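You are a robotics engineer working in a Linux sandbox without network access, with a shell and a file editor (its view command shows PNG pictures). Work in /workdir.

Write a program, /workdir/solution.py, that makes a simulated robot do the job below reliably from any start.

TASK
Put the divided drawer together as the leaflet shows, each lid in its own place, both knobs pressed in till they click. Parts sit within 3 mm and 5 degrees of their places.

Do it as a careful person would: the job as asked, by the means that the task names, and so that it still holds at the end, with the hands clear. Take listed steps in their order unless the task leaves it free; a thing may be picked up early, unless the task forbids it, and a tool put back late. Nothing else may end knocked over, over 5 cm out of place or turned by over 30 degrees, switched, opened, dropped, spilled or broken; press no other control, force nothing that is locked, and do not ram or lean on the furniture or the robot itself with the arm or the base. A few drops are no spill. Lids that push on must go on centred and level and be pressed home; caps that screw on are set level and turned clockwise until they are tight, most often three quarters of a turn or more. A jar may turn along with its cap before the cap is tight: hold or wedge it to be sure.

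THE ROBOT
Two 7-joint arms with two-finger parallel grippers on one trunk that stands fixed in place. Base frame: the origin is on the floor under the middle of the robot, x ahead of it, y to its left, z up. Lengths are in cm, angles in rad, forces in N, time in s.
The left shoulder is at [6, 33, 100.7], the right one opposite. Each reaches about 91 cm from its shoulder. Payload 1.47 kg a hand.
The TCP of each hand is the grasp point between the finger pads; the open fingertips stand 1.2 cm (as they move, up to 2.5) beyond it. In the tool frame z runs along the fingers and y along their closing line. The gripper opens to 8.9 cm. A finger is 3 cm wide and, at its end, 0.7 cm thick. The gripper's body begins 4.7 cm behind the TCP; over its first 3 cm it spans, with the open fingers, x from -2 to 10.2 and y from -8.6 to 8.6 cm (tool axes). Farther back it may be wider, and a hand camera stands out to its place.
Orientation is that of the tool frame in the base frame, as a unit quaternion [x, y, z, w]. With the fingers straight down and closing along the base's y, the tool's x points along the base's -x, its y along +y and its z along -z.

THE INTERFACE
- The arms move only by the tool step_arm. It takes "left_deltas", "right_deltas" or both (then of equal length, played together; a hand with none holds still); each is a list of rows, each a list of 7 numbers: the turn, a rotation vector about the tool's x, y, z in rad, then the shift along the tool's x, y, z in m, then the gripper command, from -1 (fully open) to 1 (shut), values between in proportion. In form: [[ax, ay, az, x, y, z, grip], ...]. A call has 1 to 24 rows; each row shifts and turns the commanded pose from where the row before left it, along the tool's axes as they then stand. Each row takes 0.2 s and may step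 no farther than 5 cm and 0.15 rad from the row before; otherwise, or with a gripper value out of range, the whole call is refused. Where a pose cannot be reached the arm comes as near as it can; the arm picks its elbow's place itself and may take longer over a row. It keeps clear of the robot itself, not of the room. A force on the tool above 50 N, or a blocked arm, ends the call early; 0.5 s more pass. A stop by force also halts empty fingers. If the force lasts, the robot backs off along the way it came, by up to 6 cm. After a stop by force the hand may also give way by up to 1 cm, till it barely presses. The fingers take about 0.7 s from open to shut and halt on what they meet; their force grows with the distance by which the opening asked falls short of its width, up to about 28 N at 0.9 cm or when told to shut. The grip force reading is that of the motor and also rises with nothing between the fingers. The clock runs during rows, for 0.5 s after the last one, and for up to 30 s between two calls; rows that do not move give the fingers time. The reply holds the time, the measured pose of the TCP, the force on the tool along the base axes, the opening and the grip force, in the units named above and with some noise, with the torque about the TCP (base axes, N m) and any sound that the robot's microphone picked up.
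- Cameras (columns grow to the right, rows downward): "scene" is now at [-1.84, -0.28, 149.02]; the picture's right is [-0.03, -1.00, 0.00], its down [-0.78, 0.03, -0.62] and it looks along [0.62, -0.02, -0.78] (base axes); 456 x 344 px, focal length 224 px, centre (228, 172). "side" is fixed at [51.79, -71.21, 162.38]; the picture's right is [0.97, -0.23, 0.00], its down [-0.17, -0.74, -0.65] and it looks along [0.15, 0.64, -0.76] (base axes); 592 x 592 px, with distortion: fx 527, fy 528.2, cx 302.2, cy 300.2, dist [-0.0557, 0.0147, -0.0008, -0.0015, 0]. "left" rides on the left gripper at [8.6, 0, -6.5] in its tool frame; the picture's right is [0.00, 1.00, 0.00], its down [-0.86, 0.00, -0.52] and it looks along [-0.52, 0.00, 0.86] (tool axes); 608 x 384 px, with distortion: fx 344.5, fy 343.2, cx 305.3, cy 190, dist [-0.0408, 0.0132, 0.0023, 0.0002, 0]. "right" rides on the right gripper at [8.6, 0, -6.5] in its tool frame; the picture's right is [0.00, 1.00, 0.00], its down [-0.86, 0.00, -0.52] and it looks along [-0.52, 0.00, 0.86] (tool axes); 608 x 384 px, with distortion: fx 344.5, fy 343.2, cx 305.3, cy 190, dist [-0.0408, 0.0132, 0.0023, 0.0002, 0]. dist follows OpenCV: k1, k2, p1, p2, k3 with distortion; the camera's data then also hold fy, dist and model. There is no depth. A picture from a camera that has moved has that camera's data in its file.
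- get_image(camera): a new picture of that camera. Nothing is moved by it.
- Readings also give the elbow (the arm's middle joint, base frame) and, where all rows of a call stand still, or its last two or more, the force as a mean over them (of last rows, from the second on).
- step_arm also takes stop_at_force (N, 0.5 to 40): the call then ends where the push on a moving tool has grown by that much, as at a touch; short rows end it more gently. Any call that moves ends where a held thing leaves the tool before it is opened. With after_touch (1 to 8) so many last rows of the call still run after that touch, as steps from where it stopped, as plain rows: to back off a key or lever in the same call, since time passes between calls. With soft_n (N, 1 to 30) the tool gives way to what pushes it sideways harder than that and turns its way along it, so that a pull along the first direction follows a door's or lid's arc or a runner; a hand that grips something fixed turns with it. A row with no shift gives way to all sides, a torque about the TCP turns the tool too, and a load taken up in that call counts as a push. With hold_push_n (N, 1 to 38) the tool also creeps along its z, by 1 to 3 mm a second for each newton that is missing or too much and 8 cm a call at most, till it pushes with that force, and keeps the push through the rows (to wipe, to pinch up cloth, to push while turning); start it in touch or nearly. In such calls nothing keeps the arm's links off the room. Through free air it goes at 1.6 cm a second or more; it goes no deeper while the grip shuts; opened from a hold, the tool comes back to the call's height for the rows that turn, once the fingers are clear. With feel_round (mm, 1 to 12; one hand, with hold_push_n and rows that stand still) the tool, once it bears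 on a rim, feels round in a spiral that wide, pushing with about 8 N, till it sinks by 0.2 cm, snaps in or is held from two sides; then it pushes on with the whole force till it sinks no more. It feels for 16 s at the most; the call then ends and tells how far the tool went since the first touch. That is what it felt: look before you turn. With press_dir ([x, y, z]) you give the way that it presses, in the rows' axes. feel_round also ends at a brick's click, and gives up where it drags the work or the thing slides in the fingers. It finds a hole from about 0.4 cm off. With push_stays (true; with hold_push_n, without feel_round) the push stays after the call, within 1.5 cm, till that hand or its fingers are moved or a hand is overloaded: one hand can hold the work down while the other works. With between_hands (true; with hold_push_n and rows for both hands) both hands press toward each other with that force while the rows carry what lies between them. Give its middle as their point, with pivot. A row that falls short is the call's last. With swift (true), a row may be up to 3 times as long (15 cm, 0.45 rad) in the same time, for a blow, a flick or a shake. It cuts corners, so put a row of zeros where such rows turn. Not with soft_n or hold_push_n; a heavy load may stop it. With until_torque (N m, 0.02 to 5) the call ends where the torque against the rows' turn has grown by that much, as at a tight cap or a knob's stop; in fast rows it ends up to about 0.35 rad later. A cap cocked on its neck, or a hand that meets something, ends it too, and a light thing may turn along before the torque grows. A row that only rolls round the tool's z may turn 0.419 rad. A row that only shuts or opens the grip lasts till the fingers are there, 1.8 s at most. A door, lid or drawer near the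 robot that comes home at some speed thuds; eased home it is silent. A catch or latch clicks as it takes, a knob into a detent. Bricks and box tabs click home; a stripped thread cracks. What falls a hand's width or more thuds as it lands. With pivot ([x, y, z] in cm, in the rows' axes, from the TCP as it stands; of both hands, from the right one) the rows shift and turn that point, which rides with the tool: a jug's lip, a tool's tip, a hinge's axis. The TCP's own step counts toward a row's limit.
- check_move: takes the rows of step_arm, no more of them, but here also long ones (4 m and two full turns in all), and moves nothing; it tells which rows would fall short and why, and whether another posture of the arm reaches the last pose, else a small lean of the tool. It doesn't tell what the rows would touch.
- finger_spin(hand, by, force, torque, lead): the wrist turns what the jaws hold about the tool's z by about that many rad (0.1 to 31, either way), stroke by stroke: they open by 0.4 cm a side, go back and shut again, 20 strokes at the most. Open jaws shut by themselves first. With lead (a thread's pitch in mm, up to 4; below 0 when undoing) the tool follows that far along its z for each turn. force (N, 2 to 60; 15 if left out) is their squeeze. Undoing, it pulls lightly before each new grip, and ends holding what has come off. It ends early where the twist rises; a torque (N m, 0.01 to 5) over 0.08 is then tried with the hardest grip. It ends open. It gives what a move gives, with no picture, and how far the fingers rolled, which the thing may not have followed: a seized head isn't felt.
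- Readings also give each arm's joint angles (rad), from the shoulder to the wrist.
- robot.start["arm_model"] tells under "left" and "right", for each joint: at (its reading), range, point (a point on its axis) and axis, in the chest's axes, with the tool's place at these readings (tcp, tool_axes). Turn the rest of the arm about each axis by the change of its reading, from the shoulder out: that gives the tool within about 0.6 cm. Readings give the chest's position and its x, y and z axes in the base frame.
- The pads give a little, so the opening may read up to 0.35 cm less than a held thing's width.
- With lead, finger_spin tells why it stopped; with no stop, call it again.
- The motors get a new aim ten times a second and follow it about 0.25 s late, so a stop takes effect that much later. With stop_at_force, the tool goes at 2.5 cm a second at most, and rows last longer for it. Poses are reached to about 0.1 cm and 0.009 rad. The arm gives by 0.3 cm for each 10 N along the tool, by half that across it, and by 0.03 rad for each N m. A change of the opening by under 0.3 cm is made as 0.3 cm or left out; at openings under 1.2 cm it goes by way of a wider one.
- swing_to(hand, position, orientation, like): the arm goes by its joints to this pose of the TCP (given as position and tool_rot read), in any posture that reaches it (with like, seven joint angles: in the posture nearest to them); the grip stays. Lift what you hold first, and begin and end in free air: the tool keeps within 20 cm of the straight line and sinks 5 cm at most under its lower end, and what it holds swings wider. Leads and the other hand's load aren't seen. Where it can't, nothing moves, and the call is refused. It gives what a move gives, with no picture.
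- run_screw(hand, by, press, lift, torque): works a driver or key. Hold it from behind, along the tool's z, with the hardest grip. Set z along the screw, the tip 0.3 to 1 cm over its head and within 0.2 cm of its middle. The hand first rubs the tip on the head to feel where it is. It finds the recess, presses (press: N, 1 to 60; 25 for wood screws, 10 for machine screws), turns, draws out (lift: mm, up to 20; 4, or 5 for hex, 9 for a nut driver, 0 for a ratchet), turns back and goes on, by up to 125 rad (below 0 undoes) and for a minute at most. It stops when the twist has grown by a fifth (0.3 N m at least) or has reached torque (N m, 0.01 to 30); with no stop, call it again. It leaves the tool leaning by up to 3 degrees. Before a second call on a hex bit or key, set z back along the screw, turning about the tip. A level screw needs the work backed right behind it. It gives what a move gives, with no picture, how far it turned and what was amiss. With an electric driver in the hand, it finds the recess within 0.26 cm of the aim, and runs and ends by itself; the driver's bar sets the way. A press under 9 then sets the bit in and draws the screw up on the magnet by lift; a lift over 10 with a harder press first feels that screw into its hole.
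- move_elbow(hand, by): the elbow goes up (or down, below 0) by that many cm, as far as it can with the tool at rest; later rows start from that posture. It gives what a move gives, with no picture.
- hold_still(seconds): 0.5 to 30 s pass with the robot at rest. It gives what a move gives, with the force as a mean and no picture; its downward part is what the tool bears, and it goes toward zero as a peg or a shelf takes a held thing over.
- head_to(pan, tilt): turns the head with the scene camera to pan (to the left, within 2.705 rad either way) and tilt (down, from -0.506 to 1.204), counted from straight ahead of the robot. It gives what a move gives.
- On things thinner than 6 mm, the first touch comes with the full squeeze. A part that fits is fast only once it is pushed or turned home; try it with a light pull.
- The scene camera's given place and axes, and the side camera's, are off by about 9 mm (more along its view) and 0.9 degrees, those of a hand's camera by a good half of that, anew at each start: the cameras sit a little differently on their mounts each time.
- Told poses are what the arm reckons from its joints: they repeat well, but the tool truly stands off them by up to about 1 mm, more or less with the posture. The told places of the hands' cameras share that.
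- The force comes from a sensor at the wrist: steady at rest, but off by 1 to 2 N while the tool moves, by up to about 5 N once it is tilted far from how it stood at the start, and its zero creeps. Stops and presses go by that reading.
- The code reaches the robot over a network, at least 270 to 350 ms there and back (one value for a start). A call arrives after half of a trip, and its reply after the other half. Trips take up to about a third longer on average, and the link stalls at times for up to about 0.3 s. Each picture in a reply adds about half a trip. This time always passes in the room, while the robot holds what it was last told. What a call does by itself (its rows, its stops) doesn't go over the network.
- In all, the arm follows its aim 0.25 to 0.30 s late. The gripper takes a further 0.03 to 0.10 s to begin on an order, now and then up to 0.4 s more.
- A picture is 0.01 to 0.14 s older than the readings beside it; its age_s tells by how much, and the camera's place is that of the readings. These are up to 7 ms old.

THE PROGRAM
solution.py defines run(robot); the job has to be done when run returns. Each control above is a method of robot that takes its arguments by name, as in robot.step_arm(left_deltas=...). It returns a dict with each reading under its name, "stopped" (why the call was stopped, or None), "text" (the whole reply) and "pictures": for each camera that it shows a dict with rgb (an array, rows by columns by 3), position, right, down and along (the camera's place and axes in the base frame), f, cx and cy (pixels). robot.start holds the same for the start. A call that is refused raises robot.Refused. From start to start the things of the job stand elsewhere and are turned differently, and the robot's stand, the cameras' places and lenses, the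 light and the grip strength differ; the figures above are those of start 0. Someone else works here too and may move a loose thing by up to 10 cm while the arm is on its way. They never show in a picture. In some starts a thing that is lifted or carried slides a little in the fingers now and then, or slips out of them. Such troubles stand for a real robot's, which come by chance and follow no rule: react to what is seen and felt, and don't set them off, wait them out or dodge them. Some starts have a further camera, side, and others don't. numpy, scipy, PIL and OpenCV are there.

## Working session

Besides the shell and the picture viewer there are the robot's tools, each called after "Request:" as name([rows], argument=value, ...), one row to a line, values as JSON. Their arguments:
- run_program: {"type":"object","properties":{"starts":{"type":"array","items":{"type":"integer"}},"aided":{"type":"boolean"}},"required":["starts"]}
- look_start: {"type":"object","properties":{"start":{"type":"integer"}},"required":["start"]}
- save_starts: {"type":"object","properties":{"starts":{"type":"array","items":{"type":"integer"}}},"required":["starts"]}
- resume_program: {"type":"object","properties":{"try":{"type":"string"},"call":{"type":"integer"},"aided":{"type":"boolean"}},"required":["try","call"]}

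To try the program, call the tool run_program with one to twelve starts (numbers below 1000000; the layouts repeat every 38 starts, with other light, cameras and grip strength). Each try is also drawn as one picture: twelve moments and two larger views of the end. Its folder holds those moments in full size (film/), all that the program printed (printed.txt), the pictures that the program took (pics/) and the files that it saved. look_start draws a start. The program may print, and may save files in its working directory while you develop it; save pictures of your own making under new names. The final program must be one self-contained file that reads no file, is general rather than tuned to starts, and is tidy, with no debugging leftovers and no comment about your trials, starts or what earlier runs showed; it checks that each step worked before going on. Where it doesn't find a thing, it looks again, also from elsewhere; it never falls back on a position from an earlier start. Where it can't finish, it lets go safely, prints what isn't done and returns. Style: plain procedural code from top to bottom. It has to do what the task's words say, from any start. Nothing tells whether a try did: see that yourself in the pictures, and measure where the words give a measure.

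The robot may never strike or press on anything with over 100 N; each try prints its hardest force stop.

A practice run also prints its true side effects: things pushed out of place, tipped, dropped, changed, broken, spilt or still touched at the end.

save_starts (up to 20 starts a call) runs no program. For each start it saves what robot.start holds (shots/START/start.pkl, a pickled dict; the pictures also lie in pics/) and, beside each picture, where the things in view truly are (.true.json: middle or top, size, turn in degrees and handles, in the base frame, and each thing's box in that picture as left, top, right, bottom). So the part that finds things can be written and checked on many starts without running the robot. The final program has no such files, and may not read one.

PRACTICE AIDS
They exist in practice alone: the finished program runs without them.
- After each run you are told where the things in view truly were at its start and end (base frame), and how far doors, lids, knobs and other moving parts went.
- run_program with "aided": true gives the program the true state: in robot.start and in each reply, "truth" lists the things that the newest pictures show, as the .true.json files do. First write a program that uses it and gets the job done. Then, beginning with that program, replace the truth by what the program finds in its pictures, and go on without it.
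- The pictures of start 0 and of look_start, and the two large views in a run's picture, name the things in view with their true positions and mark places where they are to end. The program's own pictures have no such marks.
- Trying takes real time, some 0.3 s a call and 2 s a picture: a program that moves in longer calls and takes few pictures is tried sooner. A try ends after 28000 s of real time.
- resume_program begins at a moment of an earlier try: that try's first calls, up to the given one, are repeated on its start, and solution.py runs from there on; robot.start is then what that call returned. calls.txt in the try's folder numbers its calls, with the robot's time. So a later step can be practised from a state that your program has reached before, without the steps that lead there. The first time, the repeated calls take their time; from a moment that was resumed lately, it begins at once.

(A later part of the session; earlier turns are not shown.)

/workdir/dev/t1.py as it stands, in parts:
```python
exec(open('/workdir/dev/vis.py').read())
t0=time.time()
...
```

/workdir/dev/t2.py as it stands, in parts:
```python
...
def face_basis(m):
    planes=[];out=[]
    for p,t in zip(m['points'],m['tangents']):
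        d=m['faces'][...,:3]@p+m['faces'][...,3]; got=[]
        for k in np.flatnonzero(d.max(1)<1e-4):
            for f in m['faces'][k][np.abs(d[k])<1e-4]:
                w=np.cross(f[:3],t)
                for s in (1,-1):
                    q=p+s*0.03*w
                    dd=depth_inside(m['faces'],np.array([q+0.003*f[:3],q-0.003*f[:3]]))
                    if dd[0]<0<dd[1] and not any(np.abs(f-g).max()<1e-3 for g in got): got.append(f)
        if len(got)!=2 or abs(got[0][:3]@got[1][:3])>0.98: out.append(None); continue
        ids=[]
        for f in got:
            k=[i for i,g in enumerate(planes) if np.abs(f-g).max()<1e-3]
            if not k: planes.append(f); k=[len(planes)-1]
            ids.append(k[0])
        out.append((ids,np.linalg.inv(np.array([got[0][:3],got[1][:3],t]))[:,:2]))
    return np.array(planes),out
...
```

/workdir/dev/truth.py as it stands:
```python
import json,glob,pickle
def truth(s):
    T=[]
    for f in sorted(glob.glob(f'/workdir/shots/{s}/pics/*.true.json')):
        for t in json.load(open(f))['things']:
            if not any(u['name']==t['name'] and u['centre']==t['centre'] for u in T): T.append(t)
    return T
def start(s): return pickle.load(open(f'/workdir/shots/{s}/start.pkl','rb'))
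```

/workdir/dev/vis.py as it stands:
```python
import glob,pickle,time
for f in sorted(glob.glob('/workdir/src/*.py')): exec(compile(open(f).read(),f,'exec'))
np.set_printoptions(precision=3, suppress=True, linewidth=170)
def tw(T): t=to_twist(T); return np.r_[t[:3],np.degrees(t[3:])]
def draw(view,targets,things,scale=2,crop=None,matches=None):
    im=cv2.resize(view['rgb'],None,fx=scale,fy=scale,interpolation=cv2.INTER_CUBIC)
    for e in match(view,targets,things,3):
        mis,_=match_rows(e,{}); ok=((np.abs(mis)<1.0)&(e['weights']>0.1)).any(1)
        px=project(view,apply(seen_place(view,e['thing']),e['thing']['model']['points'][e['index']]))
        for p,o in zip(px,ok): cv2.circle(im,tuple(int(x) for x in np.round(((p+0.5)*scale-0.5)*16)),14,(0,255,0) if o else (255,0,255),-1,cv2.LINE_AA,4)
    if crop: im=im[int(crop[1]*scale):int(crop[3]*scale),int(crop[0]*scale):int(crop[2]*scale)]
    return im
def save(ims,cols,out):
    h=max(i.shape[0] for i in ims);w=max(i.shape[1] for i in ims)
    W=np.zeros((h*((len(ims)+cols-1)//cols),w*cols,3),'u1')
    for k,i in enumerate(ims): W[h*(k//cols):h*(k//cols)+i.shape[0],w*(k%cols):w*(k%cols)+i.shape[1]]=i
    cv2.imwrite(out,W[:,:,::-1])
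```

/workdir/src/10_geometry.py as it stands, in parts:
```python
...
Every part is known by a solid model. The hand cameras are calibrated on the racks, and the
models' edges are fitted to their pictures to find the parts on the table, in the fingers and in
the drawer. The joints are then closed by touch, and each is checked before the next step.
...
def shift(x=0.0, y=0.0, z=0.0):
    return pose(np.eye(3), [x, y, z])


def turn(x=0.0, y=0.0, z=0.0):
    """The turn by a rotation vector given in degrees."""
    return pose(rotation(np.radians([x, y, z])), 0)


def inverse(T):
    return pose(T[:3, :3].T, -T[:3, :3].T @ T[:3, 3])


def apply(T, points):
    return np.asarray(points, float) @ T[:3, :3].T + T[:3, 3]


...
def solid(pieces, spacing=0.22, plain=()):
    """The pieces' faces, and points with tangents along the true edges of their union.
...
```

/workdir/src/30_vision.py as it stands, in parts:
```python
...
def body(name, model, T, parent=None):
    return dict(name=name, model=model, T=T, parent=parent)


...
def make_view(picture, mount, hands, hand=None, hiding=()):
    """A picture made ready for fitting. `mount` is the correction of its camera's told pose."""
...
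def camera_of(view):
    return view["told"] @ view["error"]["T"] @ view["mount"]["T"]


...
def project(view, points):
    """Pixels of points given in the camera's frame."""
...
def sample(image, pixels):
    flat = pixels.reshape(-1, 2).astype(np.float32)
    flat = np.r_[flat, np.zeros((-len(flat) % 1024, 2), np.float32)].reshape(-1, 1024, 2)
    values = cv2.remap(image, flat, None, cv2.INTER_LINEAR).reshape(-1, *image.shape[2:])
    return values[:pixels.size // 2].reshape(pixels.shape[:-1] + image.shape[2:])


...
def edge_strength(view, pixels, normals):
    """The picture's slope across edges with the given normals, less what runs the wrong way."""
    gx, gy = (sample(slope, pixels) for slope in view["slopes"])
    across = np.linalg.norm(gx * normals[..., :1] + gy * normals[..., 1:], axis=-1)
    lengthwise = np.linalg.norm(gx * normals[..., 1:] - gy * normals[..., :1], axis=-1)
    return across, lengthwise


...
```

View /workdir/v/a.png

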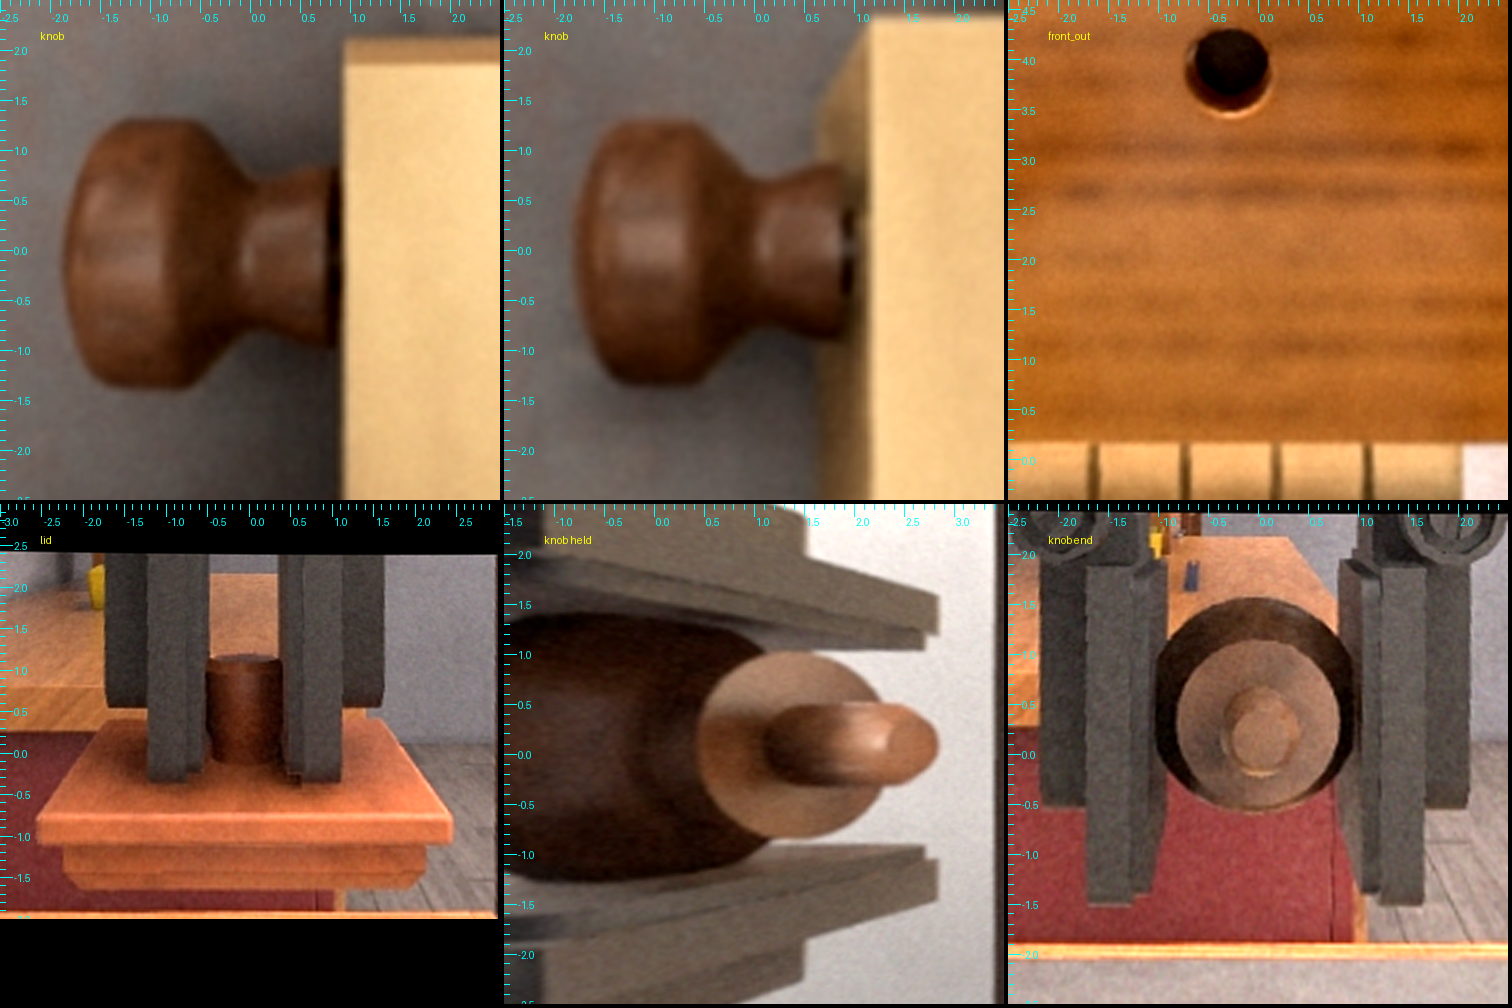

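```bash
cd /workdir
cat > dev/t3.py <<'E'
import sys; sys.path.insert(0,'/workdir/dev')
from truth import *
exec(open('/workdir/dev/vis.py').read())
sheet=solid([apply(turn(y=30),box((0,0.05),(-21,21),(0,29.7)))])
ims=[]
for s in range(38):
    d=start(s); best=None
    for c in ('side','scene'):
        if c not in d['pictures']: continue
        v=make_view(d['pictures'][c],body('m',None,np.eye(4)),{})
        fr=[t for t in truth(s) if 'front' in t['name']][0]['centre']
        P=sheet['points'][::12]; Tn=sheet['tangents'][::12]; ci=inverse(camera_of(v)); res=[]
        xs,ys=np.meshgrid(np.arange(12,32,.4)+fr[0],np.arange(-62,-32,.4)+fr[1]); G=np.c_[xs.ravel(),ys.ravel(),np.full(xs.size,74)]
        for a in np.arange(-16,16.1,2):
            X=apply(turn(z=a),P)[None]+G[:,None]; px=project(v,apply(ci,X)); t=project(v,apply(ci,X+0.1*apply(turn(z=a),Tn)))-px; t/=np.linalg.norm(t,axis=2,keepdims=True)+1e-9
            ac,ln=edge_strength(v,px,t[...,::-1]*[1,-1]); sc=(np.clip(ac-ln,0,20)).mean(1); k=sc.argmax(); res.append((sc[k],a,G[k]))
        sc,a,g=max(res,key=lambda r:r[0]); b=body('l',sheet,shift(*g)@turn(z=a))
        fit([v],[b],[b],[(b,[1,1,1,1,2,2])],reaches=(4,3))
        if c=='scene': print(s,c,round(sc,1),(tw(b['T'])-[fr[0]-47,fr[1]-47,0,0,0,0]).round(1),round(b['support'],2))
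        yy,zz=np.meshgrid(np.arange(0,-21,-.1),np.arange(11,0,-.1)); X=apply(inverse(camera_of(v))@b['T']@turn(y=30),np.stack([0*yy,yy,zz],-1))
        im=sample(v['rgb'],project(v,X)).copy(); cv2.putText(im,str(s),(2,12),0,.4,(255,0,0))
        if best is None or (c=='scene' and sup<0.6): best=im; sup=b['support']
    ims.append(best)
save(ims,8,'/workdir/v/a.png')
E
python3 dev/t3.py
```

```text
0 scene 17.1 [70.6 -1.9 74.9  0.3 -0.5  3.7] 0.98
1 scene 13.6 [71.2  7.8 74.5  0.1 -0.   1.2] 0.75
2 scene 11.5 [67.5 10.4 76.7  0.1 -1.1  5.1] 0.83
3 scene 11.9 [69.5 15.8 76.   1.7 -0.6 12.1] 0.9
4 scene 16.9 [69.4 -3.2 74.9  0.8 -1.1 14.3] 0.98
5 scene 17.3 [65.1  8.3 75.8  0.4 -0.6  2.2] 0.99
6 scene 16.3 [65.2 15.  75.3 -0.1 -0.5 -5.6] 0.95
7 scene 16.9 [66.8 -6.3 73.2  0.8  1.5  1.8] 0.9
8 scene 11.4 [73.1 15.8 77.   0.1 -2.6 -3.7] 0.91
9 scene 9.9 [65.8 16.8 75.1  0.5  1.3 -3.7] 0.94
10 scene 16.7 [71.3 -4.5 74.9  0.3  0.9  6.8] 0.95
11 scene 10.5 [66.1 12.1 74.4 -0.8 -2.9 12.2] 0.57
12 scene 10.2 [68.9  2.7 75.7 -0.6 -5.3  2.1] 0.75
13 scene 18.4 [68.8 -6.3 74.1  0.8  0.9  9.1] 0.97
14 scene 18.6 [74.2  0.8 74.7 -0.5 -0.3 -8.6] 0.98
15 scene 17.7 [70.5 -3.1 75.1  0.4 -0.1 14.5] 0.99
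16 scene 15.4 [69.1  1.2 75.5  0.3 -0.7  4.1] 0.96
17 scene 15.4 [ 66.8   8.6  75.7  -0.1  -0.1 -10.5] 0.87
18 scene 13.5 [65.5  6.5 74.4  1.1  1.6  9.3] 0.7
19 scene 18.6 [72.2 13.7 74.4  1.  -0.2  9.6] 0.99
20 scene 10.8 [63.2 -2.5 76.1  0.8  1.1  0.5] 0.67
21 scene 12.6 [70.8  1.8 76.5 -0.2 -1.7  5. ] 0.93
22 scene 14.2 [73.8  3.  76.4  0.2 -1.2 -0.2] 1.0
23 scene 18.2 [ 69.3   9.6  75.   -0.9   0.2 -11. ] 0.97
24 scene 10.9 [66.3 16.3 75.1  0.4  0.7  0.3] 0.89
25 scene 19.0 [71.9 -2.8 74.2  0.6  0.4  5.9] 0.99
26 scene 16.2 [ 73.9   0.6  76.   -0.8  -1.4 -10.8] 0.98
27 scene 14.8 [68.4  8.8 73.5 -1.6  4.4 -4.4] 0.81
28 scene 16.7 [69.6 -1.2 76.   0.8 -0.3  2.4] 0.99
29 scene 19.1 [72.1 -3.9 73.6  0.6  0.6 -1.4] 0.98
30 scene 13.8 [60.3  9.6 74.4  0.3  0.8  3.6] 0.74
31 scene 15.3 [70.9  6.6 76.2  0.3 -1.3  1.8] 0.99
32 scene 13.6 [70.5 -3.4 77.8  0.1 -2.4  1.6] 0.99
33 scene 16.4 [71.  -1.2 75.8  0.3 -1.  -1.8] 0.98
34 scene 15.1 [63.9 13.7 76.5 -0.4 -1.5 -3.4] 0.96
35 scene 16.0 [73.6  9.  75.2  0.5 -0.4  1.9] 0.92
36 scene 12.1 [68.1 -6.4 76.9 -0.4 -3.   6.9] 0.98
37 scene 13.1 [72.2  9.4 76.2  0.4 -1.4 16.9] 0.94
```

View /workdir/v/a.png

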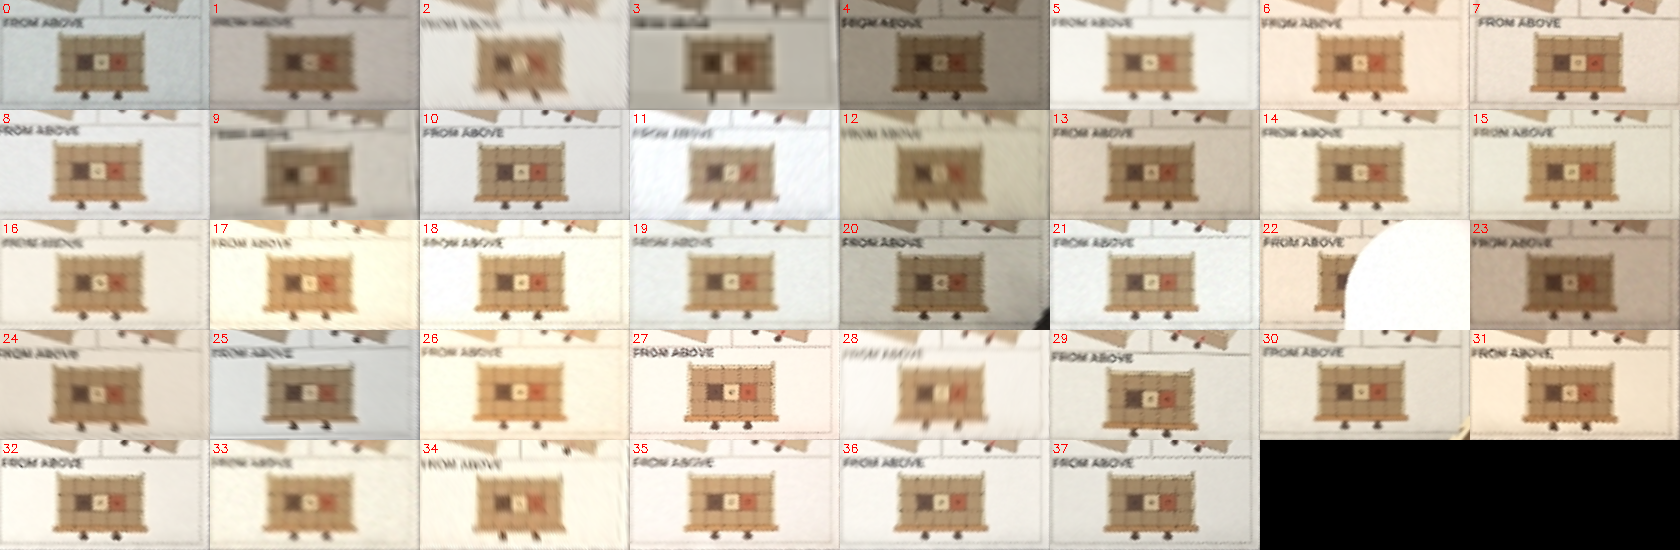

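```bash
cd /workdir; ls -la . src dev v runs; wc -l src/*.py dev/*.py
```

```text
.:
total 48
drwxr-xr-x  9 agent agent 4096 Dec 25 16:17 .
drwxr-xr-x 22 root  root  4096 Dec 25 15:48 ..
drwxr-xr-x  2 agent agent 4096 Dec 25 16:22 dev
drwxr-xr-x  2 agent agent 4096 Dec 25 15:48 pics
drwxr-xr-x  7 agent agent 4096 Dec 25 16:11 runs
drwxr-xr-x 40 agent agent 4096 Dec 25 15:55 shots
-rw-r--r--  1 agent agent 7187 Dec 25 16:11 solution.py
drwxr-xr-x  2 agent agent 4096 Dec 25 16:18 src
drwxr-xr-x  3 agent agent 4096 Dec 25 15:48 start0
drwxr-xr-x  2 agent agent 4096 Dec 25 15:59 v

dev:
total 80
drwxr-xr-x 2 agent agent 4096 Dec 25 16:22 .
drwxr-xr-x 9 agent agent 4096 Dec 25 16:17 ..
-rw-r--r-- 1 agent agent 4945 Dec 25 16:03 base.py
-rw-r--r-- 1 agent agent 1064 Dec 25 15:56 cam.py
-rw-r--r-- 1 agent agent 1752 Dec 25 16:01 kin.py
-rw-r--r-- 1 agent agent  628 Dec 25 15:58 mont.py
-rw-r--r-- 1 agent agent  457 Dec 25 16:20 mount20.pkl
-rw-r--r-- 1 agent agent  632 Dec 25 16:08 pk.py
-rw-r--r-- 1 agent agent 1639 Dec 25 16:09 rect.py
-rw-r--r-- 1 agent agent 2276 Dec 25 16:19 t1.py
-rw-r--r-- 1 agent agent 4766 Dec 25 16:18 t2.py
-rw-r--r-- 1 agent agent 1641 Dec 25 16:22 t3.py
-rw-r--r-- 1 agent agent  354 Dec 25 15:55 truth.py
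-rw-r--r-- 1 agent agent 1162 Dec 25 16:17 vis.py
-rw-r--r-- 1 agent agent 1041 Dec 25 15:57 x1.py
-rw-r--r-- 1 agent agent 1839 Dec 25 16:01 x2.py
-rw-r--r-- 1 agent agent 3792 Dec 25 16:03 x3.py
-rw-r--r-- 1 agent agent 2242 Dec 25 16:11 x4.py

runs:
total 28
drwxr-xr-x 7 agent agent 4096 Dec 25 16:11 .
drwxr-xr-x 9 agent agent 4096 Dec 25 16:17 ..
drwxr-xr-x 3 agent agent 4096 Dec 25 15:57 003_start20
drwxr-xr-x 4 agent agent 4096 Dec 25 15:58 004_start20
drwxr-xr-x 4 agent agent 4096 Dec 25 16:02 005_start20
drwxr-xr-x 4 agent agent 4096 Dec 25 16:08 006_start20
drwxr-xr-x 4 agent agent 4096 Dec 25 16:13 007_start20

src:
total 36
drwxr-xr-x 2 agent agent  4096 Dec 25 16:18 .
drwxr-xr-x 9 agent agent  4096 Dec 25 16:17 ..
-rw-r--r-- 1 agent agent  4807 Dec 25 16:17 10_geometry.py
-rw-r--r-- 1 agent agent  5637 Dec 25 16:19 20_models.py
-rw-r--r-- 1 agent agent 11336 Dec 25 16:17 30_vision.py

v:
total 13900
drwxr-xr-x 2 agent agent    4096 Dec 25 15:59 .
drwxr-xr-x 9 agent agent    4096 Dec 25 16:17 ..
-rw-r--r-- 1 agent agent 1177835 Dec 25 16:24 a.png
-rw-r--r-- 1 agent agent   66125 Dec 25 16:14 b.png
-rw-r--r-- 1 agent agent 2270739 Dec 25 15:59 c.png
-rw-r--r-- 1 agent agent 3537153 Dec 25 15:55 scene0.png
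-rw-r--r-- 1 agent agent 3543428 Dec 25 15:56 scene1.png
-rw-r--r-- 1 agent agent 3613248 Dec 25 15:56 scene2.png
  138 src/10_geometry.py
  116 src/20_models.py
  216 src/30_vision.py
  100 dev/base.py
   22 dev/cam.py
   36 dev/kin.py
   13 dev/mont.py
   13 dev/pk.py
   26 dev/rect.py
   33 dev/t1.py
   75 dev/t2.py
   24 dev/t3.py
    8 dev/truth.py
   17 dev/vis.py
   27 dev/x1.py
   38 dev/x2.py
   54 dev/x3.py
   42 dev/x4.py
  998 total
```

```bash
cd /workdir; cat src/10_geometry.py src/20_models.py
```

```text
"""Puts the divided drawer together as its leaflet shows.

Every part is known by a solid model. The hand cameras are calibrated on the racks, and the
models' edges are fitted to their pictures to find the parts on the table, in the fingers and in
the drawer. The joints are then closed by touch, and each is checked before the next step.
Lengths are in cm; poses are 4 x 4 matrices in the base frame unless said otherwise.
"""
import itertools

import cv2
import numpy as np
from scipy.spatial import ConvexHull
from scipy.spatial.transform import Rotation


# ---------------------------------------------------------------- poses

def rotation(vector):
    angle = np.linalg.norm(vector)
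    if angle < 1e-12:
        return np.eye(3)
    x, y, z = np.asarray(vector) / angle
    k = np.array([[0, -z, y], [z, 0, -x], [-y, x, 0]])
    return np.eye(3) + np.sin(angle) * k + (1 - np.cos(angle)) * k @ k


def rotation_vector(matrix):
    return Rotation.from_matrix(matrix[:3, :3]).as_rotvec()


def pose(matrix, position):
    result = np.eye(4)
    result[:3, :3] = matrix
    result[:3, 3] = position
    return result


def shift(x=0.0, y=0.0, z=0.0):
    return pose(np.eye(3), [x, y, z])


def turn(x=0.0, y=0.0, z=0.0):
    """The turn by a rotation vector given in degrees."""
    return pose(rotation(np.radians([x, y, z])), 0)


def inverse(T):
    return pose(T[:3, :3].T, -T[:3, :3].T @ T[:3, 3])


def apply(T, points):
    return np.asarray(points, float) @ T[:3, :3].T + T[:3, 3]


def from_twist(twist):
    return pose(rotation(twist[3:]), twist[:3])


def to_twist(T):
    return np.r_[T[:3, 3], rotation_vector(T)]


def heading(T):
    return np.degrees(np.arctan2(T[1, 0], T[0, 0]))


def wrap(angle, period=360.0):
    return (angle + period / 2) % period - period / 2


def distance(A, B):
    return np.linalg.norm(A[:3, 3] - B[:3, 3])


def angle_between(A, B):
    return np.degrees(np.linalg.norm(rotation_vector(inverse(A) @ B)))


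def between(A, B, share):
    return pose(A[:3, :3] @ rotation(share * rotation_vector(inverse(A) @ B)),
                A[:3, 3] + share * (B[:3, 3] - A[:3, 3]))


# ---------------------------------------------------------------- solids made of convex pieces

MOST_FACES = 14


def box(xs, ys, zs):
    return np.array(list(itertools.product(xs, ys, zs)), float)


def faces_of(corners):
    """Rows (normal, offset) that are negative inside the piece, padded to one length."""
    faces = []
    for face in ConvexHull(corners).equations:
        if not any(np.abs(face - other).max() < 1e-5 for other in faces):
            faces.append(face)
    return np.array(faces + [[0, 0, 0, -1e3]] * (MOST_FACES - len(faces)))


def depth_inside(faces, points):
    """How far each point lies inside the union of the pieces; below zero, about how far outside."""
    return -(faces[..., :3] @ points.T + faces[..., 3:]).max(1).min(0)


def solid(pieces, spacing=0.22, plain=()):
    """The pieces' faces, and points with tangents along the true edges of their union.

    Pieces in `plain` hide things and stand in the way, but give no edges.
    """
    faces = np.array([faces_of(piece) for piece in list(pieces) + list(plain)])
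    points, tangents, edges = [np.zeros((0, 3))], [np.zeros((0, 3))], [np.zeros(0, int)]
    ring = np.radians(np.arange(3, 360, 10))
    for corners, own in zip(pieces, faces):
        touching = np.abs(corners @ own[:, :3].T + own[:, 3]) < 1e-5
        for i, j in itertools.combinations(range(len(corners)), 2):
            length = np.linalg.norm(corners[j] - corners[i])
            if (touching[i] & touching[j]).sum() < 2 or length < 0.29:
                continue
            tangent = (corners[j] - corners[i]) / length
            count = max(2, int(round(length / spacing)))
            along = corners[i] + np.outer(np.linspace(0.13, length - 0.13, count), tangent)
            normal = own[touching[i] & touching[j]][0, :3]
            around = 0.02 * (np.outer(np.cos(ring), normal) + np.outer(np.sin(ring), np.cross(tangent, normal)))
            filled = (depth_inside(faces, (along[:, None] + around).reshape(-1, 3)) > 0).reshape(count, -1).sum(1)
            along = along[(np.abs(filled - 18) > 2) & (filled < 34)]
            points.append(along)
            tangents.append(np.tile(tangent, (len(along), 1)))
            edges.append(np.full(len(along), len(edges)))
    points, tangents, edges = np.vstack(points), np.vstack(tangents), np.concatenate(edges)
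    _, first = np.unique(np.round(points, 2) + 0.0, axis=0, return_index=True)
    first.sort()
    corners = np.vstack(list(pieces) + list(plain))
    return dict(pieces=list(pieces) + list(plain), faces=faces, points=points[first], tangents=tangents[first],
                edges=edges[first], low=corners.min(0), high=corners.max(0))


# ---------------------------------------------------------------- the parts
# A board's frame has x along it, y across it and z up from the middle of its foot. The drawer's
# frame is the bottom's: x from the front to the back, y to the left, z up from the table.

PITCH = 5.2
INNER_WIDTH, INNER_DEPTH = 25.4, 15.0
FLOOR, WALL_TOP, DIVIDER_HEIGHT = 1.0, 7.0, 4.0
WALL, FRONT_WALL, DIVIDER = 1.1, 1.8, 0.6
GROOVE, GROOVE_DEPTH = 0.7, 0.4
BOTTOM_HALF = (8.05, 13.15)
MIDDLE = -0.55
COLUMNS = PITCH * np.array([-1.5, -0.5, 0.5, 1.5])
ROWS = PITCH * np.array([-0.5, 0.5])
TAIL_TOP = 6.1
HOLE_HEIGHT = 3.9
LID_HALF, LID_PLUG, LID_TOP, PEG_TOP, PEG = 2.55, 0.5, 1.0, 2.6, 1.3
KNOB = 2.6


def lands(start, end, cuts, width):
    """The stretches between cuts of the given width."""
    marks = [start] + [c + s * width / 2 for c in cuts for s in (-1, 1)] + [end]
    return list(zip(marks[::2], marks[1::2]))


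def prism(outline, zs):
    return np.array([(x, y, z) for x, y in outline for z in zs], float)


def upright(outline, ys):
    return np.array([(x, y, z) for x, z in outline for y in ys], float)


def dovetail(root, length, neck, tip, z_full, z_end, chamfer=0.12):
    """A sliding tail whose end at z_end is chamfered; length is signed along x."""
    sign, up = np.sign(length), np.sign(z_end - z_full)
    full = [(root, -neck / 2), (root, neck / 2), (root + length, -tip / 2), (root + length, tip / 2)]
    small = [(x - sign * chamfer * (x != root), y - np.sign(y) * chamfer) for x, y in full]
    return [prism(full, (z_full, z_end - 0.3 * up)), np.r_[prism(full, [z_end - 0.3 * up]), prism(small, [z_end])]]


def bottom_model():
    x, y = BOTTOM_HALF
    tongue = np.r_[box((-x, x), (-y + 0.15, y - 0.15), (0.5, FLOOR)), box((-x, x), (-y, y), (0.6, FLOOR - 0.1))]
    return solid([box((-x, x), (-y + 0.5, y - 0.5), (0, 0.5)), tongue])


def side_model(inward):
    """x counts from the middle of the drawer's inside; the grooves open toward y = inward."""
    front, rear, slot = -INNER_DEPTH / 2, 9.8, INNER_DEPTH / 2 + WALL / 2
    outer, face = -WALL / 2, WALL / 2
    deep, shallow, zs = face - 0.55, face - GROOVE_DEPTH, (FLOOR + 0.04, WALL_TOP)
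    pieces = [box((front, rear), (outer, deep), (0, WALL_TOP)), box((front, rear), (deep, face), (0, 0.46)),
              prism([(slot + 0.5, deep), (slot + 0.34, face), (rear, face), (rear, deep)], zs),
              prism([(slot - 0.5, deep), (slot - 0.34, face), (ROWS[1] + GROOVE / 2, face),
                     (ROWS[1] + GROOVE / 2, deep)], zs)]
    pieces += [box(xs, (deep, face), zs) for xs in lands(front, rear, ROWS, GROOVE)[:2]]
    pieces += [box((x - GROOVE / 2, x + GROOVE / 2), (deep, shallow), zs) for x in ROWS]
    pieces += dovetail(front, -0.9, 0.6, 1.0, FLOOR, TAIL_TOP)
    return solid([piece * [1, inward, 1] for piece in pieces])


def back_model():
    half, zs, floor = INNER_WIDTH / 2 - 0.03, (0, WALL_TOP - FLOOR), WALL / 2 - GROOVE_DEPTH
    pieces = [box((-half, half), (-WALL / 2, floor), zs)]
    pieces += [box(xs, (floor, WALL / 2), zs) for xs in lands(-half, half, COLUMNS, GROOVE)]
    for sign in (-1, 1):
        pieces += dovetail(sign * half, sign * 0.53, 0.6, 0.88, zs[1], 0)
    return solid(pieces)


def front_model():
    half, slot, face = 14.88, (INNER_WIDTH + WALL) / 2, FRONT_WALL / 2
    deep, floor, stop = face - 0.93, face - GROOVE_DEPTH, TAIL_TOP + 0.05
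    inner = COLUMNS[-1] + GROOVE / 2
    pieces = [box((-half, half), (-face, deep), (0, WALL_TOP)), box((-inner, inner), (deep, floor), (0, WALL_TOP)),
              box((-inner, inner), (floor, face), (0, FLOOR))]
    pieces += [box(xs, (floor, face), (FLOOR, WALL_TOP)) for xs in lands(-half, half, COLUMNS, GROOVE)[1:-1]]
    for sign in (-1, 1):
        ends = [prism([(inner, deep), (inner, face), (slot - 0.35, face), (slot - 0.56, deep)], (0, stop)),
                prism([(half, deep), (half, face), (slot + 0.35, face), (slot + 0.56, deep)], (0, stop)),
                box((inner, half), (deep, face), (stop, WALL_TOP))]
        pieces += [piece * [sign, 1, 1] for piece in ends]
    return solid(pieces)


def divider_model(length, cuts, slots_up):
    c, top, middle, half = 0.15, DIVIDER_HEIGHT, DIVIDER_HEIGHT / 2 - 0.05, length / 2
    outlines = [[(-half + c, 0), (half - c, 0), (half, c), (half, middle), (-half, middle), (-half, c)]]
    outlines += [[(a, middle), (b, middle), (b, top - c), (b - c, top), (a + c, top), (a, top - c)]
                 for a, b in lands(-half, half, cuts, GROOVE)]
    if not slots_up:
        outlines = [[(x, top - z) for x, z in outline] for outline in outlines]
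    return solid([upright(outline, (-DIVIDER / 2, DIVIDER / 2)) for outline in outlines])


def round_piece(radii, zs):
    around = np.radians(np.arange(0, 360, 30))
    return np.array([(r * np.cos(a), r * np.sin(a), z) for r, z in zip(radii, zs) for a in around])


def lid_model():
    square = (-LID_HALF, LID_HALF)
    plug = np.r_[box((-2.1, 2.1), (-2.1, 2.1), [0]), box((-2.25, 2.25), (-2.25, 2.25), (0.25, LID_PLUG))]
    return solid([box(square, square, (LID_PLUG, LID_TOP))],
                 plain=[plug, round_piece((PEG / 2, PEG / 2), (LID_TOP, PEG_TOP))])


def rack_model(slots, half):
    """slots: (y, thickness) of the boards, which stand on the plate between blocks."""
    low, high = min(slots)[0] - 2.15, max(slots)[0] + 2.15
    marks = [low] + sorted(y + s * (t / 2 + 0.05) for y, t in slots for s in (-1, 1)) + [high]
    blocks = [box((s * (half - 1.8), s * half), ys, (0.4, 2.0)) for s in (-1, 1) for ys in zip(marks[::2], marks[1::2])]
    return solid([box((-half, half), (low, high), (0, 0.4))] + blocks)
```

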